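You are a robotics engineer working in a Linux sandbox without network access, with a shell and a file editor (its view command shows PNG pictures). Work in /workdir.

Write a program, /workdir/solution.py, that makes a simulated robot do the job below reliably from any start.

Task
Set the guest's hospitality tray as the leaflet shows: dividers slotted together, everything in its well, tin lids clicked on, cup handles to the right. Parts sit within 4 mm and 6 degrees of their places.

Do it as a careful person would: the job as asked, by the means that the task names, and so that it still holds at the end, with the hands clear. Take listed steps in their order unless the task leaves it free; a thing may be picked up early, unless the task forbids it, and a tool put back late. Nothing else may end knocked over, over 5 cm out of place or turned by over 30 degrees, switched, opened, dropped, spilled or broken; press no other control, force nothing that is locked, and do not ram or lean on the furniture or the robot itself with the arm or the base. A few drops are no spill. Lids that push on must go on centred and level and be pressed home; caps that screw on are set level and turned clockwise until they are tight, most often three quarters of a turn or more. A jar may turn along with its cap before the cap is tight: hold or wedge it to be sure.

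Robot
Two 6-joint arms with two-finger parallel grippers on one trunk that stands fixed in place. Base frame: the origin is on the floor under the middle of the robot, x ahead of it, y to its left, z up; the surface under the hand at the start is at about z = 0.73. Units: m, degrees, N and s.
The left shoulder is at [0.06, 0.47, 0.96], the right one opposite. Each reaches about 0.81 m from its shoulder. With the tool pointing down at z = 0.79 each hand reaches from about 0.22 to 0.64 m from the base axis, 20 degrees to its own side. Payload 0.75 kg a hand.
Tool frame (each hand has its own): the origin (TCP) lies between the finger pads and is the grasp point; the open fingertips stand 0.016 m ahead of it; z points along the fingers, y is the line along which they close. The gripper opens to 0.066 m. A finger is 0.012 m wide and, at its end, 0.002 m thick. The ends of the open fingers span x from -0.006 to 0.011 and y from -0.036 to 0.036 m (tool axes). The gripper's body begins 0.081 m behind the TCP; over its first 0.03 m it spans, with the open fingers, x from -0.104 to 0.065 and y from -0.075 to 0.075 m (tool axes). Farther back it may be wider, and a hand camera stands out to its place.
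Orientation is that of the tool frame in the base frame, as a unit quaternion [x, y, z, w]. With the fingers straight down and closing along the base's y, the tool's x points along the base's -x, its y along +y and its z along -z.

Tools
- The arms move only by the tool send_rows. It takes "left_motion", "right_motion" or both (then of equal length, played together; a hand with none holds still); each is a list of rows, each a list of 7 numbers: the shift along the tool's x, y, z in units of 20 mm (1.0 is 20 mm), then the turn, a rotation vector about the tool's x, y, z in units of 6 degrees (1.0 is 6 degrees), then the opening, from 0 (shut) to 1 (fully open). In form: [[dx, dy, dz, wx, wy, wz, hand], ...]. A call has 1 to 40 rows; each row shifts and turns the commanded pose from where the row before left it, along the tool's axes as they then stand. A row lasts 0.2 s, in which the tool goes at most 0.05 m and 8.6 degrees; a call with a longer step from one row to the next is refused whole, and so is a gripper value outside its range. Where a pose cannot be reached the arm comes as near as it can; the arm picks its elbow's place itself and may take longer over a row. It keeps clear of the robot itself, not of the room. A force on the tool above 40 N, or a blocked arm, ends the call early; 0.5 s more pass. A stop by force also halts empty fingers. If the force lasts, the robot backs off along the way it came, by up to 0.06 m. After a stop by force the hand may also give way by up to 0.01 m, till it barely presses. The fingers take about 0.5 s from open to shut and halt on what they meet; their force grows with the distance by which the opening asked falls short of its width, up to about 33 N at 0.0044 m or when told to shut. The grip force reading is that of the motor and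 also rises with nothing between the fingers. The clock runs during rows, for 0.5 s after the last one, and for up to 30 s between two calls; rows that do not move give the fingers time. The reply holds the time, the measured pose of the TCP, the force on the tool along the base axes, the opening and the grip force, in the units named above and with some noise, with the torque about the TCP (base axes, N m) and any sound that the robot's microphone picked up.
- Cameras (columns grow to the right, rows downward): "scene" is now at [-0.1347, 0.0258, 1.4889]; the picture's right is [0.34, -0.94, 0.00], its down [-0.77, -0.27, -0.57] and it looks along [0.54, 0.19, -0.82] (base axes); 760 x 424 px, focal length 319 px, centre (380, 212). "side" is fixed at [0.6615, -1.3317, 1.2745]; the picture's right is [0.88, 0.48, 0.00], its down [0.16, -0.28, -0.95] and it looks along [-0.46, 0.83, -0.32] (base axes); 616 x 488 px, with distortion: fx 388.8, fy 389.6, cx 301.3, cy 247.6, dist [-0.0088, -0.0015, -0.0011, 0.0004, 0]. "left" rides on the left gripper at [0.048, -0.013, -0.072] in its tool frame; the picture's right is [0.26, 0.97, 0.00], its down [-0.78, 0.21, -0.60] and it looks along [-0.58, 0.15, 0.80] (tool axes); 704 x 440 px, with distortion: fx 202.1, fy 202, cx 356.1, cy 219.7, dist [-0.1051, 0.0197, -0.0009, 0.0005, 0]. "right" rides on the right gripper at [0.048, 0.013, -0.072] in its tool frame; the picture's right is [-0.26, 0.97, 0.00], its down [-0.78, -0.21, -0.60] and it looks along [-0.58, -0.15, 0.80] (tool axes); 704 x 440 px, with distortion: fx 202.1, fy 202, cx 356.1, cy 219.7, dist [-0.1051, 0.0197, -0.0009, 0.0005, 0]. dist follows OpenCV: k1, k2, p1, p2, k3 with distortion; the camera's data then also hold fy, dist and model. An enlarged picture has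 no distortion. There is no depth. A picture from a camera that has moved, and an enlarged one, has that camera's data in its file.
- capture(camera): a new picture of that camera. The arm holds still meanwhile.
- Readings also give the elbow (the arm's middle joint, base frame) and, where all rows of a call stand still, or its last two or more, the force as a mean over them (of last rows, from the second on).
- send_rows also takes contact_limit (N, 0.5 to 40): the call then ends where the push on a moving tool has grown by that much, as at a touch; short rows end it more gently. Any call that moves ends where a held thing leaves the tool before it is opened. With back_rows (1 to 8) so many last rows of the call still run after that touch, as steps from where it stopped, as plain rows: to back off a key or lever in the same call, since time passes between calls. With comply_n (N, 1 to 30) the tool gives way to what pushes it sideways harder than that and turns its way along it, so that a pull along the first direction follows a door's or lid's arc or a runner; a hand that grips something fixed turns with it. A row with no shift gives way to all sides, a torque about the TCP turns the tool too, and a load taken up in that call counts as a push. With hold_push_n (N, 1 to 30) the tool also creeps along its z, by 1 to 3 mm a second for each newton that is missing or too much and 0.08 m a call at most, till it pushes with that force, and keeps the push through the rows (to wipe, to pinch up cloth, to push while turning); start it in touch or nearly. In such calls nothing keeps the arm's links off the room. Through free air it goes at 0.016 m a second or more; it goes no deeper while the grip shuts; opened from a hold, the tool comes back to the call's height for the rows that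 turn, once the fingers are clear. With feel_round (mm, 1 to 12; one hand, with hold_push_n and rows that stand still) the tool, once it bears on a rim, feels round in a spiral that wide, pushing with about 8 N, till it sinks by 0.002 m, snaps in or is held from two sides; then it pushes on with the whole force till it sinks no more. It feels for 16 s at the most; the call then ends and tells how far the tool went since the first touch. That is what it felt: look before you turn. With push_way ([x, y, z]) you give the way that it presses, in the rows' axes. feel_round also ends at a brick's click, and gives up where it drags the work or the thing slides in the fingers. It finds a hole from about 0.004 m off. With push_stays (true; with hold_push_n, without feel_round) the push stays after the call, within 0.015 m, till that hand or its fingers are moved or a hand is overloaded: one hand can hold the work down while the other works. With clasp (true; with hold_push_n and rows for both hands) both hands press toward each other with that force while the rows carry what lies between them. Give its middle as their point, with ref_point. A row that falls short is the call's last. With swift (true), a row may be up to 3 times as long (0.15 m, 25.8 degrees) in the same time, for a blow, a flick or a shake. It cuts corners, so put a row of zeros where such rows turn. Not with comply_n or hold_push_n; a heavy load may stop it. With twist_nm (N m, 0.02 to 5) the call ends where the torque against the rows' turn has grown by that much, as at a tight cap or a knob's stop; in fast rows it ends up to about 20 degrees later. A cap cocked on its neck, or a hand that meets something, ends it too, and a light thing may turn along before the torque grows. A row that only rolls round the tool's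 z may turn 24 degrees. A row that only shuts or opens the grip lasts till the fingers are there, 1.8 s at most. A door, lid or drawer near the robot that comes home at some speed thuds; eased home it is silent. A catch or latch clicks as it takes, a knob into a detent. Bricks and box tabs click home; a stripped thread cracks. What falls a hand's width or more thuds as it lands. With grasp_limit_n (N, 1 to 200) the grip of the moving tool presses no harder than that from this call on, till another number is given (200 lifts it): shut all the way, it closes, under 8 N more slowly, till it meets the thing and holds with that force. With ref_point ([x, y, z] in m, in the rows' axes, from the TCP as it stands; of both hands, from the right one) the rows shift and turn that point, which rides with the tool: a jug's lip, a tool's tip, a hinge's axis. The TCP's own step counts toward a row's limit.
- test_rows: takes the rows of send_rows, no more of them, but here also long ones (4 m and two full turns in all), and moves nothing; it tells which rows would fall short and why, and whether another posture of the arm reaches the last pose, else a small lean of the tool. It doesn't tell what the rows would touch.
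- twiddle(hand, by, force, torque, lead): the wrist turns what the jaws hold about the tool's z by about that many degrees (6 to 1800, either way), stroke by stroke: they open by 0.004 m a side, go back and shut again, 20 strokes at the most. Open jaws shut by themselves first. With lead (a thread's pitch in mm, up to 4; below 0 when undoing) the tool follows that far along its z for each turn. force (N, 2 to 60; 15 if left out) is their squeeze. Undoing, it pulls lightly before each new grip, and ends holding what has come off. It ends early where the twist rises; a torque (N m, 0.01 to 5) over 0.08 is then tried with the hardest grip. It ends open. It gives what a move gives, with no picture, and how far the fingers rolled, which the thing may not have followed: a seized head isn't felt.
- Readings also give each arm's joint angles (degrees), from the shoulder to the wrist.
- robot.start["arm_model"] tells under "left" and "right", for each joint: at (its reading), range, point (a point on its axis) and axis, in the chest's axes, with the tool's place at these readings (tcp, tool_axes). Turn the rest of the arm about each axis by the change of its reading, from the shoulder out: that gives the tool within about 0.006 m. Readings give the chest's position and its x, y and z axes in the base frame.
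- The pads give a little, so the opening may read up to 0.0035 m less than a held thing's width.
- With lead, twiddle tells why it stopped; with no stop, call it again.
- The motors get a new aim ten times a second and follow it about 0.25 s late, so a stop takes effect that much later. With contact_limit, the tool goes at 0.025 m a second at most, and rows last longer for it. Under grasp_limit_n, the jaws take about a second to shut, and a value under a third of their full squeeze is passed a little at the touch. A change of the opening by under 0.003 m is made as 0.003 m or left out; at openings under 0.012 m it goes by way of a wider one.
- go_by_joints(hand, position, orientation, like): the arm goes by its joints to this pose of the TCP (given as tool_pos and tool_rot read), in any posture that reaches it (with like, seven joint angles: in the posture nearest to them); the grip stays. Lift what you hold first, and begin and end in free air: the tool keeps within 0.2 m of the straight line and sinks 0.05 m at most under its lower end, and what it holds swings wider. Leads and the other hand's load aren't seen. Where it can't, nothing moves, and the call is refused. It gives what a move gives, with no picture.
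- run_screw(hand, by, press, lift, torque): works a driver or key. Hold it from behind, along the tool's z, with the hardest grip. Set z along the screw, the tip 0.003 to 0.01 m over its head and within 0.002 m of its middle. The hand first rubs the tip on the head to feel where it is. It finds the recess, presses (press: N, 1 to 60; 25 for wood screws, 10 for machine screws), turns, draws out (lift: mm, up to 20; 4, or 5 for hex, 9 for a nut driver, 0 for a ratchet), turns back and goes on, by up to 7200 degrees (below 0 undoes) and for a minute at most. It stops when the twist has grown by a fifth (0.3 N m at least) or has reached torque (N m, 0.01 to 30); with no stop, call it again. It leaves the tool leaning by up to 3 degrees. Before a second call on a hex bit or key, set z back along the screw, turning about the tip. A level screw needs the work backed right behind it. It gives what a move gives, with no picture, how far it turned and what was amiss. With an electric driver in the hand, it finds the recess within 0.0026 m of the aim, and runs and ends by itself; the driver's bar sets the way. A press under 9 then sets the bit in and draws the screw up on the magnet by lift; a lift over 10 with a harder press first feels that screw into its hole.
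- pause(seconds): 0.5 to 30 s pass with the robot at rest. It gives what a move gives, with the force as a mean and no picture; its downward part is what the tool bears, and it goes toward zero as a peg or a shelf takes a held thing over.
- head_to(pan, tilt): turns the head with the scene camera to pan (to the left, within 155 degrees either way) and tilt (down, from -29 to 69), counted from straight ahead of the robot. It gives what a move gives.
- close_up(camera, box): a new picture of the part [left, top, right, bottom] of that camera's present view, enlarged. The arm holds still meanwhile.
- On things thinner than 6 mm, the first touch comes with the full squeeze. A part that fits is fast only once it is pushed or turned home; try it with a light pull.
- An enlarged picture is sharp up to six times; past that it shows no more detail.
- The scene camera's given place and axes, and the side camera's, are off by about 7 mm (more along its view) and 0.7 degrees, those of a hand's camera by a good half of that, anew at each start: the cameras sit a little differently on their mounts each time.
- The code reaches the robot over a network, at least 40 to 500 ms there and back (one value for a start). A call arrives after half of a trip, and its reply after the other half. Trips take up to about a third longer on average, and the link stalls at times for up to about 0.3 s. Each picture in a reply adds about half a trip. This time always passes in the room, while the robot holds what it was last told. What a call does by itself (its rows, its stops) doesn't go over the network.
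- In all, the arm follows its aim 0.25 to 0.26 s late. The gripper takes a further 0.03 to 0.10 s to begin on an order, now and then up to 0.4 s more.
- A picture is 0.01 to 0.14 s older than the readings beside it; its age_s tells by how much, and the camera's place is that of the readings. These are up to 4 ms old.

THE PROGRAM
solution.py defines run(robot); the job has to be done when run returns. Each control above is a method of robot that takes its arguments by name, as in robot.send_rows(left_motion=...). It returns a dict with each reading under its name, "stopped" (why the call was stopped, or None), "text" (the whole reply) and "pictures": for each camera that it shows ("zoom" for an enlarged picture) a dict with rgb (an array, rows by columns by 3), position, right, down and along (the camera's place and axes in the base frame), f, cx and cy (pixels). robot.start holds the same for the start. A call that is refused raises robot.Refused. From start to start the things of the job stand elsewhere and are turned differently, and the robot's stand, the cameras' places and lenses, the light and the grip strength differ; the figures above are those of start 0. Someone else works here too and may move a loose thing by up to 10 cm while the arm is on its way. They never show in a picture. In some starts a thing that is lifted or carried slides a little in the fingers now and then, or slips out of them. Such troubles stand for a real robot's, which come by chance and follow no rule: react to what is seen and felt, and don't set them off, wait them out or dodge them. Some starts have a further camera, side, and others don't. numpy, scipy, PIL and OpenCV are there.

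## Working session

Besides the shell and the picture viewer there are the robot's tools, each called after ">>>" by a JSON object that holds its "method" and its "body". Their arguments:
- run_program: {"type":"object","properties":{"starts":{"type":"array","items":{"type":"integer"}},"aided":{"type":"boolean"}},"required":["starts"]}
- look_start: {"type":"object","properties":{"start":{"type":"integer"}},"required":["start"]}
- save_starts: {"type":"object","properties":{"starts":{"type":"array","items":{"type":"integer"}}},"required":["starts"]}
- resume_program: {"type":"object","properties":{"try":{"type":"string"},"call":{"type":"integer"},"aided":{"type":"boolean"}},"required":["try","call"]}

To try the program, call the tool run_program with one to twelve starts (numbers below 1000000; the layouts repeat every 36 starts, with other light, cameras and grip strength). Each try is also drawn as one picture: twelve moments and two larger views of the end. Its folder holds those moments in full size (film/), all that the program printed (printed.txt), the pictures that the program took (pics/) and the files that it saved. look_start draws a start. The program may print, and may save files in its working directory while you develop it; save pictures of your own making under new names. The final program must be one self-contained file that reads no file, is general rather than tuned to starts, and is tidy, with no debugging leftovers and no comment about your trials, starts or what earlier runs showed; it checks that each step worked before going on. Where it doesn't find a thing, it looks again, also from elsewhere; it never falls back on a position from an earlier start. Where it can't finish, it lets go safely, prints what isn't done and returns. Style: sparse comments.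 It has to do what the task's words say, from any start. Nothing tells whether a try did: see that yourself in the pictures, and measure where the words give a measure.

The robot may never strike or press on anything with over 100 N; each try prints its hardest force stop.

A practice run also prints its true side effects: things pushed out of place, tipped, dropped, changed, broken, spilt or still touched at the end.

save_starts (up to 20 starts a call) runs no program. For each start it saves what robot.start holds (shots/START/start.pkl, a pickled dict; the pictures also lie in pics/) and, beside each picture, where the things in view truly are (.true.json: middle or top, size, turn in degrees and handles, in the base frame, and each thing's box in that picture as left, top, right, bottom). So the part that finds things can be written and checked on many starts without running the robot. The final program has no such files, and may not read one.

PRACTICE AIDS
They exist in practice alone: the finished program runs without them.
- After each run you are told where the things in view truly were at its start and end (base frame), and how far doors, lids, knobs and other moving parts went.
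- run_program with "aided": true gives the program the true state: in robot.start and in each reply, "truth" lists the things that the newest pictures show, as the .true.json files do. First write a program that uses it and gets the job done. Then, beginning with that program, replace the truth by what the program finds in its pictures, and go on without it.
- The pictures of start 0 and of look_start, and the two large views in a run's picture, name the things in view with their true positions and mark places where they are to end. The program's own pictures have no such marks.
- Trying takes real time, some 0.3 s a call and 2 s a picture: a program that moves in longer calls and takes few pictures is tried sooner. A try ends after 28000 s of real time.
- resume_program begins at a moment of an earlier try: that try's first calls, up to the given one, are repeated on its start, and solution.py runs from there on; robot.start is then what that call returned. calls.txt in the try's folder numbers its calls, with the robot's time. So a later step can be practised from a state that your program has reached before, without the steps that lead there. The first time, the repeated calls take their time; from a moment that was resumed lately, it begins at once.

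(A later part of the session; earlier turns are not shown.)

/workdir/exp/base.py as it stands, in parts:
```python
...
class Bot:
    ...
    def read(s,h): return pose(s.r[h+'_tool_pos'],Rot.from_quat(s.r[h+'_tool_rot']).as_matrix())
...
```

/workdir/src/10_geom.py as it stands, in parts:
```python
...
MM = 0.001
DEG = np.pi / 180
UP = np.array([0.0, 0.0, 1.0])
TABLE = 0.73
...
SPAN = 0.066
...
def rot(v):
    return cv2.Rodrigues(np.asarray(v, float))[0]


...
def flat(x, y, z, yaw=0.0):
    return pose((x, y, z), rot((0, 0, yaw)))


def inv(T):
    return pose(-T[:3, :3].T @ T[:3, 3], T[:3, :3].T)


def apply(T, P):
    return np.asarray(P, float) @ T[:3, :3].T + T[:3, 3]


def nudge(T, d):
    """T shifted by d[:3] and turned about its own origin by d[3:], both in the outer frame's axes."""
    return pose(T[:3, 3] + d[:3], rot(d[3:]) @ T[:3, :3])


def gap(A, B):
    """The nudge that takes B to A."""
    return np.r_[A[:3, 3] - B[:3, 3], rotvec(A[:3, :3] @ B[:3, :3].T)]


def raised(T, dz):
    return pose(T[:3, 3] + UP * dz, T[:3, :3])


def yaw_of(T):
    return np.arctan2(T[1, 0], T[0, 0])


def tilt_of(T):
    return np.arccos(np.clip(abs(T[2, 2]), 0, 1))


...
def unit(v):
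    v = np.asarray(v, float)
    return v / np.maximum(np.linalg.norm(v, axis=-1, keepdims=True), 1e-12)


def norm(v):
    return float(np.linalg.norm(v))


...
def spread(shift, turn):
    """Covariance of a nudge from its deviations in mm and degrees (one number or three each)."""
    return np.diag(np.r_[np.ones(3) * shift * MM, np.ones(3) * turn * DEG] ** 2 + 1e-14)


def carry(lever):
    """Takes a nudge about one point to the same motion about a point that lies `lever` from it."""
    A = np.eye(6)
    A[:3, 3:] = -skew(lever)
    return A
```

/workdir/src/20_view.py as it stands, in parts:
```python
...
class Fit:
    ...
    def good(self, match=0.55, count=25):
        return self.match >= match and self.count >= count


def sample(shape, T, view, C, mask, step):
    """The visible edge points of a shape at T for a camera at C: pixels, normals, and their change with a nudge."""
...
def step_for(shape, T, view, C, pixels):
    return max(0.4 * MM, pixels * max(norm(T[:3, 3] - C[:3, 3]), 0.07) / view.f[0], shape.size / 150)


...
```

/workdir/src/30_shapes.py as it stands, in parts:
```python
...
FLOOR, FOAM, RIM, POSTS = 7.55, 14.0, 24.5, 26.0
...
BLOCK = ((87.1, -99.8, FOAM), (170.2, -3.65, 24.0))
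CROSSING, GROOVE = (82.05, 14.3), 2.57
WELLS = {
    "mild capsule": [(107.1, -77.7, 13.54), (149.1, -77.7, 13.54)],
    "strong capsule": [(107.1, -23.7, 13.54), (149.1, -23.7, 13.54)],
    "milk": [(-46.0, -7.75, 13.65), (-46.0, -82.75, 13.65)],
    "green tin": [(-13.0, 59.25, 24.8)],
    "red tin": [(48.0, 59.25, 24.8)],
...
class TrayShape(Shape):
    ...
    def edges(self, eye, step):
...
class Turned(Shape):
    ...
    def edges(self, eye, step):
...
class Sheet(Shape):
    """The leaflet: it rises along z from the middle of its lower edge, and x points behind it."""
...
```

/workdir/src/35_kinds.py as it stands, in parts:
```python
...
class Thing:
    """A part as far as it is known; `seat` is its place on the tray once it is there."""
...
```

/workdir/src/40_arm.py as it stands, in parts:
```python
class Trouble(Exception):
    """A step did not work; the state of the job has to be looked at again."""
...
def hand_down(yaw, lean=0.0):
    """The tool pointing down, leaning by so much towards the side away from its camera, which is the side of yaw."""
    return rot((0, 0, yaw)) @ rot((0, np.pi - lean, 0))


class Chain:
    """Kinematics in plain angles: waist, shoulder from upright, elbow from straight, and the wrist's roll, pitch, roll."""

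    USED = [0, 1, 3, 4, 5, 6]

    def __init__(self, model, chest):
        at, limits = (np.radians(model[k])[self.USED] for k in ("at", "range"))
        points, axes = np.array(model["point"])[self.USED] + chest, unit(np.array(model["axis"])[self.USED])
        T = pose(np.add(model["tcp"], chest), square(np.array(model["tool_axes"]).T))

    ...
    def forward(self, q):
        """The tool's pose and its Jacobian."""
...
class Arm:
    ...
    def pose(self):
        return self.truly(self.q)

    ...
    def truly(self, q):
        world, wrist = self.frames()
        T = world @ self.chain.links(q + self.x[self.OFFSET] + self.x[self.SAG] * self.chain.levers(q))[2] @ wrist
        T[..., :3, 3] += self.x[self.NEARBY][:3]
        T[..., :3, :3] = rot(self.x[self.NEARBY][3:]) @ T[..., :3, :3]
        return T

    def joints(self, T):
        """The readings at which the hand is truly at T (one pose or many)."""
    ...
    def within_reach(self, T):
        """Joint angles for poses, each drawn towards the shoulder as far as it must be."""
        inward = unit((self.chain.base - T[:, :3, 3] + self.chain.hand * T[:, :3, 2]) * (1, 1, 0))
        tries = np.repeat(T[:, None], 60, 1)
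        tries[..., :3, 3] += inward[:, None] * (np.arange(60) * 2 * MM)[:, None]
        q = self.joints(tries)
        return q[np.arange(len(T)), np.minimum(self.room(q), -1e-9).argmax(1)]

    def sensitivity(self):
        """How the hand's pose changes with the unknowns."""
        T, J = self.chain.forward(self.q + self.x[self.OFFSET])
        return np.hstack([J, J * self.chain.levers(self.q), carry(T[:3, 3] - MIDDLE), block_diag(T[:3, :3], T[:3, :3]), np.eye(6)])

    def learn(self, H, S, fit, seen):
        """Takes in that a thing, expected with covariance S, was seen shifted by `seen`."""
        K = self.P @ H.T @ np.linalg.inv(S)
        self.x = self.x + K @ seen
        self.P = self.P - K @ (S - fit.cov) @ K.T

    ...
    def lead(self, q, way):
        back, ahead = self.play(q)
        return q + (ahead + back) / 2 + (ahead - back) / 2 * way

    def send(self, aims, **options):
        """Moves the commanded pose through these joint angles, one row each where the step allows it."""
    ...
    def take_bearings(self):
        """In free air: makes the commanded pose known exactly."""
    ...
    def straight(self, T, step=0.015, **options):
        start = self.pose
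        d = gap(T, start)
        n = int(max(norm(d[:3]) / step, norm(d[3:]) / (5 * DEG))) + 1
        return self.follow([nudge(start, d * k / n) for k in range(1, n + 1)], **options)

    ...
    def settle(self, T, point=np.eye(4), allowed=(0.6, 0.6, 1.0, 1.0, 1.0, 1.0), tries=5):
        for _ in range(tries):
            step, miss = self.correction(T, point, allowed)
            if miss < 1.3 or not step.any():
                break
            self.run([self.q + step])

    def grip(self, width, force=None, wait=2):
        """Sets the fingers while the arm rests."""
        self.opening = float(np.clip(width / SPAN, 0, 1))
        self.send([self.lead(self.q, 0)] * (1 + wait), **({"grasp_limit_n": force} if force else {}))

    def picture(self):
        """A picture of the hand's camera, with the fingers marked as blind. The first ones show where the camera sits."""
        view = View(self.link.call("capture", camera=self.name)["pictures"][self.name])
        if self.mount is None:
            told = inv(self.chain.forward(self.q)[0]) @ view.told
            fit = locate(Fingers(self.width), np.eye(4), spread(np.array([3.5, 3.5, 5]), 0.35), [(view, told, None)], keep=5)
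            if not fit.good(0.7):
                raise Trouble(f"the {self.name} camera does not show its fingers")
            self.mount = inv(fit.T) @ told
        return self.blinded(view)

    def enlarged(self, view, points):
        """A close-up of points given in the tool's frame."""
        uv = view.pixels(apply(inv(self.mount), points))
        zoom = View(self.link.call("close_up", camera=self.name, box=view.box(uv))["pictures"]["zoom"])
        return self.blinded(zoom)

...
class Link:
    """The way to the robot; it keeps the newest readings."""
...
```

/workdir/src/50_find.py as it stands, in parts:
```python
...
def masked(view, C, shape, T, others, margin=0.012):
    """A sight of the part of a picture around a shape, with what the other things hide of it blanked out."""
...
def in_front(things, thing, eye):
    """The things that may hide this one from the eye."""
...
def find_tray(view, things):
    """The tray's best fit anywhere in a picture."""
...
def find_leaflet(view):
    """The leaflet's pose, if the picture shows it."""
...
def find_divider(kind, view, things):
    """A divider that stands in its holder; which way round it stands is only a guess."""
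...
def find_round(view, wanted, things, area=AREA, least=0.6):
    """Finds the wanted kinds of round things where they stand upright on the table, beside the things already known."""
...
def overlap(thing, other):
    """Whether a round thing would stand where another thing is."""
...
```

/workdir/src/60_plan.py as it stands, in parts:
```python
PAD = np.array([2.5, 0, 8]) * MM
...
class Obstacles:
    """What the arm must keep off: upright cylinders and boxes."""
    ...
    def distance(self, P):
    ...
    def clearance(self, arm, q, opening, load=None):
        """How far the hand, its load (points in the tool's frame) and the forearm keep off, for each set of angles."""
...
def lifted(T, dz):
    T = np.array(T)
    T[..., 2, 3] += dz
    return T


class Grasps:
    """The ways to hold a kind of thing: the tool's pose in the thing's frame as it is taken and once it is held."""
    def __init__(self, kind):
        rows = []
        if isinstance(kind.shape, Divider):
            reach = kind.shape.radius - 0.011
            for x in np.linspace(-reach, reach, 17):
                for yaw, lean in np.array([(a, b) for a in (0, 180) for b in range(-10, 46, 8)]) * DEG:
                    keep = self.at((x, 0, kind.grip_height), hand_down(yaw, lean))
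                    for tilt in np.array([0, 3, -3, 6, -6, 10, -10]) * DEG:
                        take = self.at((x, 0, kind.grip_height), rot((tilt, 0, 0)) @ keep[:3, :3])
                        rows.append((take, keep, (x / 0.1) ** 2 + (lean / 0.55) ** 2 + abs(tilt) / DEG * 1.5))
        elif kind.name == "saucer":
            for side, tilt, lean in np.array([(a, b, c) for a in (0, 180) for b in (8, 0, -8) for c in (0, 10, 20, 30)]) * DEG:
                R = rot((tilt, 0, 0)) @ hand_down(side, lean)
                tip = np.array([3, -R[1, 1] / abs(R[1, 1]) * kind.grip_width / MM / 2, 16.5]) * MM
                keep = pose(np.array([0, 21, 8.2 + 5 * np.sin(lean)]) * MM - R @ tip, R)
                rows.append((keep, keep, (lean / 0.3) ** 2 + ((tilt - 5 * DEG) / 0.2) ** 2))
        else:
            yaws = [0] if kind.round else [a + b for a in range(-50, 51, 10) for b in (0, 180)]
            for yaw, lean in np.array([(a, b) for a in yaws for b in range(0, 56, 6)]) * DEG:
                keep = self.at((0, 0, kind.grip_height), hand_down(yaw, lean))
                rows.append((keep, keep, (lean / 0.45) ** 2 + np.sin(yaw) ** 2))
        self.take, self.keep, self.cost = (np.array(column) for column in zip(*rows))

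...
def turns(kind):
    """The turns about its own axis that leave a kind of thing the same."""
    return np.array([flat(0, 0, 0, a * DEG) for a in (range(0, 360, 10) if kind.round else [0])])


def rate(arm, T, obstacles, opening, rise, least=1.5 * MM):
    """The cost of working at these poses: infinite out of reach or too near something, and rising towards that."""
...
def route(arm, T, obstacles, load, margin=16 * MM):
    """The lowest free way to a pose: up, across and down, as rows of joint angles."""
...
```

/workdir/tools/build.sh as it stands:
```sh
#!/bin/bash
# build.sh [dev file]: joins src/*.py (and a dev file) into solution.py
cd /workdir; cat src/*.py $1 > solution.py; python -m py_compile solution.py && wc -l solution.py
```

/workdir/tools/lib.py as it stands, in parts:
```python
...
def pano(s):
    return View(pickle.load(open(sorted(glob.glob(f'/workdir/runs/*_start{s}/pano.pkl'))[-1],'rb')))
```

```bash
cd /workdir; python - <<'E'
s=open('src/60_plan.py').read()
s=s.replace("8.2 + 5 * np.sin(lean)","7.0 + 5 * np.sin(lean)")
open('src/60_plan.py','w').write(s)
s=open('src/40_arm.py').read()
old=s[s.index("    def grip(self"):s.index("    def picture(self")]
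s=s.replace(old,'''    def grip(self, width, force=None):
        """Sets the fingers while the arm rests."""
        self.opening = float(np.clip(width / SPAN, 0, 1))
        rows = [[0, 0, 0, 0, 0, 0, self.opening]] * (6 if force else 2)
        self.link.call("send_rows", **{self.name + "_motion": rows}, **({"grasp_limit_n": force} if force else {}))

    def relax(self):
        self.send([self.lead(self.q, 0)])

    def push(self, q, force):
        """Bears down with a force, by aiming each joint beyond q as far as its spring needs."""
        twist = self.chain.forward(q)[1][2] * -force
        return self.send([self.lead(q, np.tanh(twist / 0.3)) + twist / self.STIFFNESS] * 3)

''')
open('src/40_arm.py','w').write(s)
E
cat > src/70_world.py <<'E'


class Slot:
    """A place in the tray, or on the part in another slot. `depth` is how far its part goes down once it enters."""

    def __init__(self, name, x, y, z, depth, yaw=0.0, base=None):
        self.kind, self.seat, self.depth = KINDS[name], flat(x * MM, y * MM, z * MM, yaw), depth * MM
        self.base, self.thing, self.checked = base, None, False


def leaflet_order():
    slots = [Slot("long divider", 0, CROSSING[1], FLOOR, POSTS - FLOOR), Slot("short divider", CROSSING[0], 0, FLOOR, 34, 90 * DEG)]
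    for name in ("strong capsule", "mild capsule"):
        slots += [Slot(name, x, y, FOAM, BLOCK[1][2] - FOAM) for x, y, _ in WELLS[name]]

    def wells(*names):
        return [Slot(name, x, y, FLOOR, FOAM - FLOOR) for name in names for x, y, _ in WELLS[name]]

    def on(base, name, z, depth):
        return Slot(name, *base.seat[:2, 3] / MM, FLOOR + z, depth, base=base)

    green, red, bowl = jars = wells("green tin", "red tin", "sugar bowl")
    lids = [on(green, "green lid", 49.7, 10), on(red, "red lid", 49.7, 10), on(bowl, "sugar lid", 39.2, 6.3)]
    saucers = wells("saucer")
    return slots + wells("milk") + jars + lids + saucers + [on(saucer, "cup", 7.2, 4) for saucer in saucers] + wells("bottle")[::-1]


def turned(cov, R):
    return block_diag(R, R) @ cov @ block_diag(R, R).T


class World:
    """What is known of the things, and the looking that keeps it true."""

    ON_TABLE = spread(np.array([1.5, 1.5, 0.7]), np.array([0.3, 0.3, 1]))

    def __init__(self, link):
        self.link, self.slots = link, leaflet_order()
        self.things, self.fixtures, self.tray, self.head = [], {}, None, None

    def obstacles(self, *without):
        held = [arm.held for arm in self.link.arms]
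        return Obstacles([t for t in self.things if t not in without and t not in held], self.fixtures.values())

    def goal(self, slot):
        T = self.tray.T @ slot.seat
        if slot.base:
            T[:2, 3] = apply(slot.base.thing.T, slot.seat[:3, 3] - slot.base.seat[:3, 3])[:2]
        return T

    def follow_tray(self):
        for thing in self.things:
            if thing.seat is not None:
                thing.T = self.tray.T @ thing.seat

    def sights(self, thing, views, C, cov):
        margin = min(0.05, 0.004 + 3 * np.sqrt(np.diag(cov)[:3].max()) + 2 * thing.shape.size * np.sqrt(np.diag(cov)[3:5].max()))
        others = in_front(self.things, thing, C[:3, 3])
        return [masked(view, C, thing.shape, thing.T, others, margin) for view in views]

    def observe(self, arm, thing, views, least=0.5):
        """Fits a standing thing in a hand's pictures; what differs from the forecast corrects both the thing and the arm."""
        H = -carry(thing.T[:3, 3] - arm.pose[:3, 3]) @ arm.sensitivity()
        S = H @ arm.P @ H.T + thing.cov
        fit = locate(thing.shape, thing.T, S, self.sights(thing, views, arm.pose @ arm.mount, S))
        if not fit.good(least):
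            return False
        seen, share = gap(fit.T, thing.T), thing.cov @ np.linalg.inv(S)
        arm.learn(H, S, fit, seen)
        thing.T = nudge(thing.T, share @ seen)
        thing.cov = thing.cov - share @ (S - fit.cov) @ share.T + spread(np.array([0.1, 0.1, 0.05]), np.array([0.01, 0.01, 0.02]))
        if thing.seat is not None:
            thing.seat = inv(self.tray.T) @ thing.T
        self.follow_tray()
        if arm.held:
            arm.held.T = arm.pose @ arm.hold
        return True

    def observe_widely(self, arm, thing, views, least=0.5):
        if self.observe(arm, thing, views, least):
            return True
        cov, thing.cov = thing.cov, thing.cov + spread(np.array([6, 6, 0.5]), np.array([0.3, 0.3, 2]))
        if self.observe(arm, thing, views, least + 0.1):
            return True
        thing.cov = cov
        return False

    def observe_hold(self, arm, views):
        """Measures how the held thing sits in the fingers, where it may have slid or pivoted."""
        thing, T = arm.held, arm.pose
        thing.T = T @ arm.hold
        about_pads = carry(arm.hold[:3, 3] - PAD)
        for shift, turn, least in (((0.5, 0.15, 0.5), (0.3, 1, 0.2), 0.62), ((4, 0.6, 4), (2, 10, 2), 0.5)):
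            cov = turned(arm.hold_cov + about_pads @ spread(np.array(shift), np.array(turn)) @ about_pads.T, T[:3, :3])
            fit = locate(thing.shape, thing.T, cov, self.sights(thing, views, T @ arm.mount, cov))
            if fit.good(least):
                thing.T, arm.hold, arm.hold_cov = fit.T, inv(T) @ fit.T, turned(fit.cov, T[:3, :3].T)
                return True
        return False

    def overview(self, points):
        view = self.link.panorama(points)
        view.T = view.told if self.head is None else self.head
        return view

    def survey(self):
        """Finds the tray and the loose things with the head's camera. The arms have to be out of the way."""
        (x0, y0), (x1, y1) = AREA
        view = self.overview(np.array([(x, y, z) for y in (y0, y1) for x, z in ((x0 + 0.03, TABLE), (x1, TABLE + 0.15))]))
        fit = find_tray(view, self.things)
        if fit is None or not fit.good(0.5, 300):
            raise Trouble("the tray is not to be seen")
        if self.head is None:
            # The tray lies level on the table, which tells how the camera truly sits.
            level = pose(view.T[:3, 3], flat(0, 0, 0, yaw_of(fit.T))[:3, :3] @ fit.T[:3, :3].T) @ pose(-view.T[:3, 3])
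            level = raised(level, TABLE - (level @ fit.T)[2, 3])
            self.head = view.T = level @ view.T
            fit.T = level @ fit.T
            self.tray = Thing(KINDS["tray"], fit.T, None)
        self.tray.T, self.tray.cov = flat(*fit.T[:2, 3], TABLE, yaw_of(fit.T)), spread(np.array([0.4, 0.4, 0.1]), np.array([0.03, 0.03, 0.08]))
        before, held = self.things, [arm.held for arm in self.link.arms]
        self.things = [self.tray] + [t for t in before if t.seat is not None or t in held]
        self.follow_tray()
        if "leaflet" not in self.fixtures:
            T = find_leaflet(view)
            if T is not None:
                T = flat(*T[:2, 3], TABLE, yaw_of(T)) @ pose(R=rot((0, 24 * DEG, 0)))
                self.fixtures["leaflet"] = T, np.array([0, -Sheet.half, 0]), np.array([0.12, Sheet.half, Sheet.height])
        self.things += find_round(view, [kind for kind in self.missing() if kind.ring], self.things)
        for kind in self.missing():
            divider = kind.name in HOLDERS and find_divider(kind, view, self.things)
            if divider:
                self.things.append(divider)
                x, y, z = np.array(HOLDERS[kind.name]) * MM
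                self.fixtures.setdefault(kind.name, (divider.T, np.array([-x / 2, -y / 2, -0.004]), np.array([x / 2, y / 2, z - 0.003])))
        return view

    def missing(self):
        kinds = [slot.kind for slot in self.slots]
        for thing in self.things:
            if thing.kind in kinds:
                kinds.remove(thing.kind)
        return kinds
E
cat > src/80_job.py <<'E'


class Job:
    def __init__(self, robot):
        self.link = Link(robot)
        self.world = World(self.link)
        self.grasps = {kind: Grasps(kind) for kind in KINDS.values() if kind.name != "tray"}
        self.parked, self.acquainted = set(), set()

    # Getting about

    def travel(self, arm, T):
        if arm.adrift:
            arm.take_bearings()
        load = apply(arm.hold, arm.held.shape.skin) if arm.held else None
        self.parked.discard(arm)
        arm.run(route(arm, T, self.world.obstacles(), load))

    def park(self, arm):
        if arm not in self.parked:
            side = np.sign(arm.chain.base[1])
            self.travel(arm, pose(arm.chain.base + (0.2, 0.23 * side, 0.07), hand_down(0.5 * side)))
            self.parked.add(arm)

    def ready(self, arm):
        """Gives the room to one arm. On its first turn it learns its errors by looking at the tray from several sides."""
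        for other in self.link.arms:
            if other is not arm:
                self.park(other)
        if arm not in self.acquainted:
            tray = self.world.tray
            inward = unit((tray.T[:3, 3] - arm.chain.base) * (1, 1, 0))
            way = np.arctan2(inward[1], inward[0])
            for turn, back, height, lean in ((0, 0.2, 0.22, 0), (55, 0.14, 0.2, 15), (-55, 0.14, 0.13, 0)):
                yaw = way + turn * DEG
                T = pose(tray.T[:3, 3] - back * np.array([np.cos(yaw), np.sin(yaw), 0]) + UP * height, hand_down(yaw, lean * DEG))
                T = self.hover(arm, arm.truly(arm.within_reach(T[None])[0]), 0, 0.03)
                self.travel(arm, T)
                if self.world.observe(arm, tray, [arm.picture()], 0.55):
                    self.acquainted.add(arm)
            if arm not in self.acquainted:
                raise Trouble(f"the {arm.name} camera does not show the tray")

    def hover(self, arm, T, least, margin=9 * MM):
        """The lowest pose above T at which the hand and its load keep well off everything."""
        q = arm.within_reach(lifted([T] * 40, least + np.arange(40) * 5 * MM))
        load = apply(arm.hold, arm.held.shape.skin) if arm.held else None
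        clear = self.world.obstacles().clearance(arm, q, max(arm.width, arm.opening * SPAN), load)
        return arm.truly(q[np.minimum(clear, margin).argmax()])

    def rise(self, arm, dz, step=0.01):
        n = int(dz / step) + 1
        arm.run(arm.within_reach(lifted([arm.pose] * n, np.arange(1, n + 1) * dz / n)), learn=False)

    # Choosing

    @staticmethod
    def openings(kind):
        """How wide the fingers are before they take a thing and after they let it go."""
        return min(SPAN, kind.grip_width + (0.009 if kind.name == "saucer" else 0.013)), min(SPAN, kind.grip_width + 0.006)

    def pick_costs(self, arm, thing, T):
        grasps = self.grasps[thing.kind]
        poses = T @ turns(thing.kind)[None] @ grasps.take[:, None]
        return grasps.cost[:, None] + rate(arm, poses, self.world.obstacles(thing), self.openings(thing.kind)[0], 0.03)

    def put_costs(self, arm, thing, keeps, slot):
        poses = self.world.goal(slot) @ turns(thing.kind)[None] @ keeps[:, None]
        cost = rate(arm, poses, self.world.obstacles(thing), self.openings(thing.kind)[1], slot.depth + 0.012)
        if slot.kind.shape is LID:
            cost += 10 * np.exp((arm.joints(poses)[..., 1] - arm.chain.high[1] + 5 * DEG).clip(max=0.2) / (1.5 * DEG))
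        return cost

    def choose(self, thing, T, slot, arms):
        """The best way for one of these arms to take a thing at T to a slot: cost, arm, and the grasp as taken and held."""
        grasps, best = self.grasps[thing.kind], (np.inf,)
        for arm in arms:
            picks = self.pick_costs(arm, thing, T)
            rows = np.flatnonzero(np.isfinite(picks).any(1))
            if len(rows):
                costs = picks[rows].min(1) + self.put_costs(arm, thing, grasps.keep[rows], slot).min(1)
                row = rows[costs.argmin()]
                turn = turns(thing.kind)[picks[row].argmin()]
                if costs.min() < best[0]:
                    best = costs.min(), arm, turn @ grasps.take[row], turn @ grasps.keep[row]
        return best

    def stopovers(self, thing, slot):
        """Where a thing can be set down in order to be taken again in another way."""
        if isinstance(thing.shape, Divider):
            stop = copy.copy(slot)
            stop.seat = slot.seat @ flat(0, 0, 0, np.pi)
            return [stop] if thing.shape.slot_up else []
        world, radius = self.world, thing.shape.radius
        stops = [Slot(thing.kind.name, x, y, FLOOR, FOAM - FLOOR) for x, y, r in WELLS["saucer"] + WELLS["bottle"][1:] if r * MM > thing.shape.profile[0, 0] * MM]
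        grid = np.array([(x, y, TABLE) for x in np.arange(0.28, 0.62, 0.03) for y in np.arange(-0.3, 0.31, 0.03)])
        obstacles = world.obstacles(thing)
        obstacles.boxes = obstacles.boxes[1:]
        free = grid[obstacles.distance(grid + UP * 0.005) > radius + 0.02]
        far = np.max([np.linalg.norm((free - arm.chain.base)[:, :2], axis=1) for arm in self.link.arms], 0)
        stops += [Slot(thing.kind.name, *apply(inv(world.tray.T), p) / MM, 2) for p in free[np.argsort(far)[:6]]]
        return [stop for stop in stops if all(t is thing or t is world.tray or not overlap(Thing(thing.kind, world.goal(stop), None), t) for t in world.things)]

    # Handling

    def look(self, arm, *things, close=None):
        """Looks with the hand's camera at these standing things and at what it holds. Tells which of them it saw."""
        views = [arm.picture()]
        if close is not None:
            views.append(arm.enlarged(views[0], apply(inv(arm.pose), close)))
        if arm.held and not self.world.observe_hold(arm, views[::-1]):
            raise Trouble(f"the {arm.held.kind.name} is not to be seen in the fingers")
        return [self.world.observe_widely(arm, thing, views if thing is self.world.tray else views[::-1]) for thing in things]

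    def holding(self, arm):
        return arm.held and -0.006 < arm.width - arm.held.kind.grip_width < 0.005 and arm.width > 0.0004

    def pick(self, arm, thing, take, keep):
        kind = thing.kind
        self.ready(arm)
        arm.opening = self.openings(kind)[0] / SPAN
        tips = apply(take, [(x * MM, y * arm.opening * SPAN / 2, 0.0167) for x in (-2, 8) for y in (-1, 1)])[:, 2].min()
        depth = thing.shape.height - tips
        self.travel(arm, self.hover(arm, thing.T @ take, depth + 0.02))
        for height in (depth + 0.004, 0):
            if not self.look(arm, thing)[0]:
                raise Trouble(f"the {kind.name} is not where it was")
            arm.straight(raised(thing.T @ take, height), 0.008)
        arm.settle(thing.T @ take, pose(PAD), (1, 0.6, 0.7, 1.5, 2, 1.5), 3)
        arm.grip(0, kind.grip_force)
        about_pads = carry(inv(keep)[:3, 3] - PAD)
        arm.held, arm.hold, thing.seat = thing, inv(keep), None
        arm.hold_cov = about_pads @ spread(np.array([1.2, 0.5, 1.2]), np.array([1, 1.5, 1])) @ about_pads.T
        thing.shape = kind.shape
        if self.holding(arm):
            self.rise(arm, 0.025, 0.006)
        if not self.holding(arm):
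            raise Trouble(f"the fingers did not get the {kind.name}")
        self.look(arm)

    def put(self, arm, slot):
        world, thing, kind = self.world, arm.held, slot.kind
        self.ready(arm)
        costs = self.put_costs(arm, thing, inv(arm.hold)[None], slot)[0]
        if not np.isfinite(costs.min()):
            raise Trouble(f"the {kind.name} cannot be put down as it is held")
        turn = turns(kind)[costs.argmin()]
        marks = [world.tray] + ([slot.base.thing] if slot.base else [])

        def aim(height):
            return raised(world.goal(slot) @ turn @ inv(arm.hold), height)

        def look(close):
            if not all(self.look(arm, *marks, close=apply(arm.pose @ arm.hold, thing.shape.skin) if close else None)):
                raise Trouble(f"the place of the {kind.name} is not where it was")

        self.travel(arm, self.hover(arm, aim(0), slot.depth + 0.012))
        look(False)
        loose = kind.loose / MM
        allowed = (0.5, 0.25, 1, 1, 0.3, 0.08) if isinstance(thing.shape, Divider) else (0.3 * loose, 0.3 * loose, 1, 1, 1, 2)
        for attempt in range(6):
            arm.straight(aim(slot.depth + 0.003), 0.006)
            look(True)
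            arm.settle(aim(slot.depth + 0.0015), arm.hold, allowed)
            arm.straight(aim(-0.001), 0.003, learn=False)
            look(True)
            miss = gap(thing.T, world.goal(slot) @ turn)
            if miss[2] < 0.002:
                break
        else:
            raise Trouble(f"the {kind.name} does not go in")
        self.release(arm, slot)

    def release(self, arm, slot):
        world, thing = self.world, arm.held
        arm.relax()
        arm.grip(self.openings(thing.kind)[1])
        arm.held, thing.seat = None, inv(world.tray.T) @ thing.T
        thing.cov = spread(np.array([0.8, 0.8, 1]), np.array([1, 1, 0.5]))
        world.tray.cov = world.tray.cov + spread(np.array([0.4, 0.4, 0]), np.array([0, 0, 0.1]))
        self.rise(arm, 0.035, 0.007)
        self.look(arm, world.tray, thing)
        slot.thing = thing

    def fill(self, slot):
        world, arms = self.world, self.link.arms
        things = [t for t in world.things if t.kind is slot.kind and all(s.thing is not t for s in world.slots)]
        if not things:
            raise Trouble(f"no {slot.kind.name} is to be seen")
        way, thing = min(((self.choose(t, t.T, slot, arms), t) for t in things), key=lambda c: c[0][0])
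        if way[0] > 14:
            for stop in self.stopovers(thing, slot):
                first, second = self.choose(thing, thing.T, stop, arms), self.choose(thing, world.goal(stop), slot, arms)
                if first[0] + second[0] + 4 < way[0]:
                    way, target = (first[0] + second[0] + 4, *first[1:]), stop
        if not np.isfinite(way[0]):
            raise Trouble(f"the {slot.kind.name} is out of reach")
        self.pick(way[1], thing, *way[2:])
        self.put(way[1], locals().get("target", slot))

    def begin(self):
        for arm in self.link.arms:
            arm.take_bearings()
            self.rise(arm, max(0.01, 1.03 - arm.pose[2, 3]), 0.03)
            self.park(arm)
        self.link.call("head_to", pan=0, tilt=52)
        self.world.survey()
E
cat > dev/common.py <<'E'


import pickle, time, traceback, os
np.set_printoptions(precision=2, suppress=True, linewidth=200)
LOG = open('out.txt', 'w')
def P(*a): print(*a, file=LOG, flush=True)
def mmdeg(d): return np.r_[d[:3] / MM, d[3:] / DEG].round(2)
CALLS = [0]
_call = Link.call
def call(self, name, **kw):
    r = _call(self, name, **kw); CALLS[0] += 1
    if r.get('stopped') or any(w in r['text'].lower() for w in ('click', 'thud', 'sound', 'crack')): P('   !!', CALLS[0], name, r.get('stopped'), [l for l in r['text'].split('\n') if any(w in l.lower() for w in ('click', 'thud', 'sound', 'crack'))])
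    return r
Link.call = call
_locate = locate
NAME = {id(k.shape): k.name.split()[-1] for k in KINDS.values()}
NFIT = [0]
def locate(shape, prior, cov, sights, keep=3):
    f = _locate(shape, prior, cov, sights, keep)
    NFIT[0] += 1
    if CALLS[0] > QUIET[0]:
        P('     fit%d c%d %-8s m%.2f n%d rms%.2f d' % (NFIT[0], CALLS[0], NAME.get(id(shape), type(shape).__name__), f.match, f.count, f.rms), mmdeg(gap(f.T, prior)), 'sd', mmdeg(np.sqrt(np.diag(f.cov)))[:3])
        if SAVE[0]:
            ims = []
            for view, C, mask in sights:
                k = min(3, 700 / max(view.w, view.h))
                im = (255 * (view.rgb / 255.) ** 0.7)
                if mask is not None: im[mask > 0] = im[mask > 0] * 0.7 + (0, 0, 60)
                im = cv2.resize(im.astype(np.uint8), None, fx=k, fy=k, interpolation=cv2.INTER_CUBIC)
                uv, n, J = sample(shape, f.T, view, C, mask, step_for(shape, f.T, view, C, 3))
                if len(uv):
                    o, w = view.edges(uv, n, 2)
                    for p, a, b in zip(uv, o, w):
                        cv2.circle(im, tuple(np.rint(((p + 0.5) * k - 0.5) * 16).astype(int)), 12, (0, 255, 0) if b > 0 and abs(a) < 1 else (255, 0, 0), -1, cv2.LINE_AA, 4)
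                ims.append(im)
            h = max(i.shape[0] for i in ims)
            cv2.imwrite('fit%d.jpg' % NFIT[0], np.hstack([np.pad(i, ((0, h - i.shape[0]), (0, 4), (0, 0))) for i in ims])[..., ::-1])
    return f
QUIET, SAVE = [10 ** 9], [1]
def traced(cls, name, after):
    f = getattr(cls, name)
    def g(self, *a, **k):
        r = f(self, *a, **k); after(self, r, *a, **k); return r
    setattr(cls, name, g)
def _st(arm, r, T, *a, **k): P('    straight c%d err' % CALLS[0], mmdeg(gap(arm.pose @ (arm.hold if arm.held else np.eye(4)), T @ (arm.hold if arm.held else np.eye(4)))), 'F', arm.force, 'w %.1f' % (arm.width / MM))
traced(Arm, 'straight', _st)
traced(Arm, 'settle', lambda arm, r, T, point, *a, **k: P('    settle c%d err' % CALLS[0], mmdeg(gap(arm.pose @ point, T @ point))))
traced(Arm, 'grip', lambda arm, r, *a: P('    grip c%d w %.1f f %.1f' % (CALLS[0], arm.width / MM, arm.link.state[arm.name + '_grip_force'])))
traced(Job, 'travel', lambda job, r, arm, T: P('   travel c%d' % CALLS[0], arm.name, T[:3, 3] * 1000, 'err', mmdeg(gap(arm.pose, T))))
traced(Job, 'release', lambda job, r, arm, slot: P('  PLACED', slot.kind.name, mmdeg(gap(slot.thing.seat, slot.seat)), 'tilt %.1f' % (tilt_of(slot.thing.seat) / DEG), 't %.0f' % job.link.state['clock']))
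_pick = Job.pick
def pick(job, arm, thing, take, keep):
    T = thing.T @ take
    P('PICK c%d' % CALLS[0], thing.kind.name, arm.name, thing.T[:3, 3] * 1000, 'grasp', take[:3, 3] * 1000, 'lean %.0f' % (tilt_of(T) / DEG), 'q', np.degrees(arm.joints(T)).round())
    _pick(job, arm, thing, take, keep)
    P('  HELD', mmdeg(gap(arm.hold, inv(keep))), 'w %.1f' % (arm.width / MM))
Job.pick = pick
_put = Job.put
def put(job, arm, slot):
    P('PUT c%d' % CALLS[0], slot.kind.name, slot.seat[:3, 3] * 1000); _put(job, arm, slot)
Job.put = put
_pano = Link.panorama
def panorama(self, *a, **k):
    v = _pano(self, *a, **k)
    pickle.dump(dict(rgb=v.rgb, f=v.f[0], cx=v.c[0] + .5, cy=v.c[1] + .5, position=v.told[:3, 3], right=v.told[:3, 0], down=v.told[:3, 1], along=v.told[:3, 2]), open('pano.pkl' if not os.path.exists('pano.pkl') else 'pano%d.pkl' % CALLS[0], 'wb'))
    return v
Link.panorama = panorama
E
cat > dev/some.py <<'E'
def run(robot):
    job = Job(robot)
    try:
        job.begin(); QUIET[0] = 0
        P([t.kind.name for t in job.world.things], job.world.missing())
        for i in WHICH:
            while job.world.slots[i].thing is None:
                job.fill(job.world.slots[i])
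    except Exception:
        P(traceback.format_exc())
E
cat > tools/some.sh <<'E'
#!/bin/bash
cd /workdir; (cat dev/common.py dev/some.py; echo "WHICH=[$1]"; echo "$2") > /tmp/dev.py; tools/build.sh /tmp/dev.py
E
chmod +x tools/some.sh; tools/some.sh 2,6,8,11
```

```text
1767 solution.py
```

>>> {"method": "run_program", "body": {"starts": [9]}}

```text
start 9: the program ran to its end; ended at 113 s after 72 calls; force stops 0; side effects: none; picture: runs/012_start9/film.png
truly, at the start (base frame, m): hospitality tray middle [0.352, -0.043, 0.743], turned -91.0 degrees; long divider middle [0.523, -0.04, 0.751], turned -85.0 degrees; short divider middle [0.363, -0.257, 0.751], turned 0.0 degrees; strong coffee capsule middle [0.323, -0.324, 0.744], turned 48.0 degrees; strong coffee capsule middle [0.315, -0.427, 0.744], turned 104.0 degrees; mild coffee capsule middle [0.698, -0.316, 0.744], turned 174.0 degrees; mild coffee capsule middle [0.58, -0.278, 0.744], turned 13.0 degrees; milk portion middle [0.606, -0.439, 0.743], turned 122.0 degrees; milk portion middle [0.654, -0.247, 0.743], turned 121.0 degrees; green tea tin middle [0.52, -0.392, 0.76], turned -86.0 degrees; breakfast tea tin middle [0.486, -0.318, 0.76], turned -79.0 degrees; sugar bowl middle [0.646, 0.352, 0.753], turned -106.0 degrees; sugar bowl lid middle [0.528, 0.444, 0.744], turned -52.0 degrees; saucer middle [0.284, 0.263, 0.74], turned -83.0 degrees; coffee cup middle [0.43, 0.196, 0.758], turned -2.0 degrees; saucer middle [0.293, 0.412, 0.74], turned 64.0 degrees
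truly, at the end (base frame, m): hospitality tray middle [0.352, -0.043, 0.743], turned -91.0 degrees; long divider middle [0.523, -0.04, 0.751], turned -85.0 degrees; short divider middle [0.363, -0.257, 0.751], turned 0.0 degrees; strong coffee capsule middle [0.327, -0.149, 0.759], turned 67.0 degrees; strong coffee capsule middle [0.315, -0.427, 0.744], turned 104.0 degrees; mild coffee capsule middle [0.698, -0.316, 0.744], turned 174.0 degrees; mild coffee capsule middle [0.58, -0.278, 0.744], turned 13.0 degrees; milk portion middle [0.346, 0.003, 0.751], turned -179.0 degrees; milk portion middle [0.654, -0.247, 0.743], turned 121.0 degrees; green tea tin middle [0.52, -0.392, 0.76], turned -86.0 degrees; breakfast tea tin middle [0.486, -0.318, 0.76], turned -79.0 degrees; sugar bowl middle [0.646, 0.352, 0.753], turned -106.0 degrees; sugar bowl lid middle [0.528, 0.444, 0.744], turned -52.0 degrees; saucer middle [0.284, 0.263, 0.74], turned -83.0 degrees; coffee cup middle [0.43, 0.196, 0.758], turned -2.0 degrees; saucer middle [0.293, 0.412, 0.74], turned 64.0 degrees
```

```bash
cd /workdir; cat runs/012_start9/out.txt | cut -c1-170
```

```text
   travel c3 left [ 259.9  699.9 1030. ] err [ 1.4  -0.11 -0.09  0.11  0.07 -0.14]
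   travel c6 right [ 259.9 -700.1 1030. ] err [ 1.61  1.81  0.91 -0.02  0.01 -0.05]
['tray', 'saucer', 'saucer', 'mild capsule', 'red lid', 'green lid', 'mild capsule', 'sugar bowl', 'strong capsule', 'milk', 'strong capsule', 'cup', 'milk', 'cup', 'bott
PICK c14 strong capsule right [ 329.24 -319.55  729.95] grasp [ 2.17  1.25 33.  ] lean 0 q [ 29.  31. 118.  -0.  30.  -1.]
   travel c15 right [ 243.59 -203.25  950.  ] err [ 1.48 -1.23  1.29  0.21 -0.06  0.05]
     fit22 c16 Fingers  m0.98 n92 rms0.20 d [ 2.39 -1.25  0.15  0.15  0.04 -0.27] sd [0.12 0.12 0.32]
     fit23 c16 tray     m0.87 n747 rms0.39 d [ -8.64 -18.48  -9.73  -2.66   0.52   2.15] sd [0.88 0.71 1.47]
   travel c17 right [ 405.93 -169.69  930.  ] err [-0.3  -1.23 -0.59 -0.23 -0.13 -0.06]
     fit24 c18 tray     m0.86 n1046 rms0.42 d [ 0.86  1.17  1.49  0.08 -0.25  0.06] sd [0.32 0.39 0.58]
   travel c19 right [217.02 -39.61 875.  ] err [-2.39 -2.   -2.61 -0.38  0.32  0.1 ]
     fit25 c20 tray     m0.87 n741 rms0.43 d [-1.04  0.22 -2.22 -0.01  0.43 -0.02] sd [0.54 0.35 0.49]
   travel c21 right [ 331.37 -318.29  794.85] err [ 0.45  1.45 -1.01  0.04  0.03  0.15]
     fit26 c22 capsule  m0.92 n141 rms0.44 d [-2.41  0.8  -0.82 -0.1   0.01  0.  ] sd [0.33 0.21 0.65]
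    straight c23 err [ 0.21  1.49  1.43  0.21 -0.44 -0.06] F [2.2 0.6 4.3] w 45.1
     fit27 c24 capsule  m0.90 n154 rms0.45 d [ 0.48 -0.91  0.4   0.04 -0.01  0.04] sd [0.34 0.19 0.51]
    straight c25 err [-0.06 -0.66  0.1  -0.05  0.07  0.06] F [-5.6 -2.   4.6] w 45.1
    settle c25 err [-0.07 -0.67  0.1  -0.05  0.07  0.06]
    grip c26 w 28.8 f 13.1
     fit28 c28 capsule  m0.83 n121 rms0.46 d [-0.31 -0.41  1.19 -0.25  0.24  0.  ] sd [0.39 0.3  0.49]
  HELD [ 0.48 -0.19 -1.19  0.1   0.33  0.  ] w 28.8
PUT c28 strong capsule [107.1 -23.7  14. ]
   travel c29 right [ 333.33 -142.87  797.81] err [ 0.55 -0.83  0.22  0.06  0.   -0.12]
     fit29 c30 capsule  m0.77 n113 rms0.47 d [-0.23 -0.23  0.44 -0.09  0.02  0.  ] sd [0.36 0.32 0.43]
     fit30 c30 tray     m0.88 n823 rms0.45 d [-0.65 -0.12  0.68 -0.12  0.05 -0.01] sd [0.14 0.14 0.24]
    straight c31 err [-0.4  -1.61 -0.82 -0.24  0.23  0.01] F [ 0.1 -2.2  3.3] w 28.8
     fit31 c33 capsule  m0.83 n623 rms0.39 d [-0.42 -0.25  1.1  -0.28  0.14  0.01] sd [0.12 0.12 0.13]
     fit32 c33 tray     m0.92 n967 rms0.45 d [ 0.16 -0.02 -0.02 -0.07 -0.    0.02] sd [0.11 0.08 0.18]
    settle c35 err [ 0.38  0.52 -0.68 -0.    0.08  0.13]
    straight c36 err [ 1.45  0.91  2.6   0.21 -0.17 -0.1 ] F [0.5 0.7 7.8] w 28.8
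     fit33 c38 capsule  m0.84 n629 rms0.40 d [-0.06 -0.07  0.09 -0.12  0.08  0.  ] sd [0.13 0.11 0.12]
     fit34 c38 tray     m0.86 n955 rms0.47 d [ 0.28  0.05 -0.06 -0.05 -0.03 -0.02] sd [0.11 0.08 0.16]
    grip c40 w 37.9 f 0.0
     fit35 c42 tray     m0.92 n887 rms0.50 d [-0.49  0.13 -0.32 -0.01  0.04  0.02] sd [0.16 0.14 0.23]
     fit36 c42 capsule  m0.88 n137 rms0.50 d [-0.2  -0.05  0.01  0.11 -0.14 -0.  ] sd [0.47 0.43 0.67]
  PLACED strong capsule [ -0.74   0.97   1.68   0.38  -0.02 109.92] tilt 0.3 t 67
PICK c42 milk right [ 614.13 -434.32  730.04] grasp [ 2.5  0.  31. ] lean 0 q [ 4. 69. 43. -1. 71.  2.]
   travel c43 right [ 616.67 -434.35  792.54] err [ 0.7  -0.93 -2.24 -0.05  0.36 -0.03]
     fit37 c44 milk     m0.68 n106 rms0.36 d [-1.3  -0.06 -1.13  0.03  0.1  -0.03] sd [0.28 0.21 0.65]
    straight c45 err [ 0.82  0.74  0.27 -0.06 -0.25 -0.14] F [4.3 0.  3.8] w 44.9
     fit38 c46 milk     m0.76 n135 rms0.42 d [ 0.15 -0.14  1.04 -0.01 -0.07 -0.01] sd [0.26 0.2  0.49]
    straight c47 err [ 0.58  0.62 -0.48 -0.04 -0.19 -0.16] F [3.3 0.3 3.6] w 44.9
    settle c50 err [ 0.63  0.24  1.08 -0.06  0.09  0.04]
    grip c51 w 29.3 f 12.9
     fit39 c53 milk     m0.91 n139 rms0.48 d [-1.74 -0.03 -0.19  0.12  0.53 -0.  ] sd [0.32 0.29 0.47]
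  HELD [ 1.74 -0.02  0.2  -0.12  0.53  0.  ] w 29.3
PUT c53 milk [-46.    -7.75   7.55]
   travel c54 right [351.74  11.25 787.22] err [ 3.21 -2.98  0.03  0.04 -0.06 -0.22]
     fit40 c55 milk     m0.90 n138 rms0.44 d [-0.11 -0.12 -0.23 -0.31  0.34 -0.  ] sd [0.26 0.26 0.4 ]
     fit41 c55 tray     m0.94 n1002 rms0.42 d [ 0.85  0.11  0.87  0.   -0.02  0.02] sd [0.12 0.16 0.13]
    straight c56 err [ 0.98 -3.74 -2.5  -0.6   0.41 -0.3 ] F [-3.5 -5.4  3.3] w 29.3
     fit42 c58 milk     m0.94 n729 rms0.36 d [-0.26  0.01  1.16  0.79 -0.47 -0.03] sd [0.08 0.08 0.1 ]
     fit43 c58 tray     m0.93 n1005 rms0.40 d [-0.07 -0.07 -0.32 -0.02  0.01 -0.  ] sd [0.09 0.15 0.11]
    settle c63 err [-0.11 -0.65  0.3   1.17  0.53 -0.6 ]
    straight c64 err [ 0.72  0.12  2.49  0.23 -0.07 -0.14] F [ -7.5 -12.2   5.4] w 29.3
     fit44 c66 milk     m0.90 n695 rms0.35 d [-0.05 -0.09 -0.01 -0.25  0.17 -0.  ] sd [0.08 0.11 0.11]
     fit45 c66 tray     m0.91 n947 rms0.42 d [-0.08  0.08 -0.01  0.03  0.06  0.03] sd [0.08 0.15 0.09]
    grip c68 w 38.4 f 0.1
     fit46 c70 tray     m0.93 n1097 rms0.42 d [-0.09  0.1  -0.44 -0.    0.04  0.03] sd [0.13 0.18 0.15]
     fit47 c70 milk     m0.63 n99 rms0.52 d [ 0.33 -0.22 -0.1   0.2   0.04 -0.  ] sd [0.41 0.41 0.7 ]
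  PLACED milk [  0.23   1.07   1.36   0.18   0.17 149.83] tilt 0.2 t 107
PICK c70 green tin right [ 526.7  -387.25  729.79] grasp [ 2.35 -0.86 50.  ] lean 0 q [10. 51. 75. -1. 57. 28.]
   travel c71 right [ 528.98 -388.07  826.09] err [ 2.42  0.95 -2.7  -0.05  0.37  0.09]
     fit48 c72 tin      m0.45 n58 rms0.52 d [ 0.95 -0.08 -0.19  0.04  0.06  0.  ] sd [0.36 0.36 0.83]
     fit49 c72 tin      m0.46 n59 rms0.48 d [ 1.06  0.04 -0.42  0.1   0.08 -0.  ] sd [0.4  0.42 0.89]
Traceback (most recent call last):
  File "solution.py", line 1763, in run
    job.fill(job.world.slots[i])
    ~~~~~~~~^^^^^^^^^^^^^^^^^^^^
  File "solution.py", line 1679, in fill
    self.pick(way[1], thing, *way[2:])
    ~~~~~~~~~^^^^^^^^^^^^^^^^^^^^^^^^^
  File "solution.py", line 1743, in pick
    _pick(job, arm, thing, take, keep)
    ~~~~~^^^^^^^^^^^^^^^^^^^^^^^^^^^^^
  File "solution.py", line 1608, in pick
    raise Trouble(f"the {kind.name} is not where it was")
<run_path>.Trouble: the green tin is not where it was
```

```bash
cd /workdir; cat > tools/fits.py <<'E'
import sys,cv2,glob,numpy as np
d=sorted(glob.glob('/workdir/runs/*_start%s'%sys.argv[1]))[-1] if sys.argv[1].isdigit() else '/workdir/runs/'+sys.argv[1]
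ims=[cv2.imread(f'{d}/fit{n}.jpg') for n in sys.argv[2:]]
rows=[[]]
for i in ims:
    if sum(j.shape[1] for j in rows[-1])+i.shape[1]>1500 and rows[-1]: rows.append([])
    rows[-1].append(i)
R=[np.hstack([np.pad(i,((0,max(j.shape[0] for j in r)-i.shape[0]),(0,0),(0,0))) for i in r]) for r in rows]
w=max(r.shape[1] for r in R)
cv2.imwrite('/workdir/view/a.png',np.vstack([np.pad(r,((0,0),(0,w-r.shape[1]),(0,0))) for r in R]))
E
python tools/fits.py 9 45 44 48
```

```text
(no output)
```

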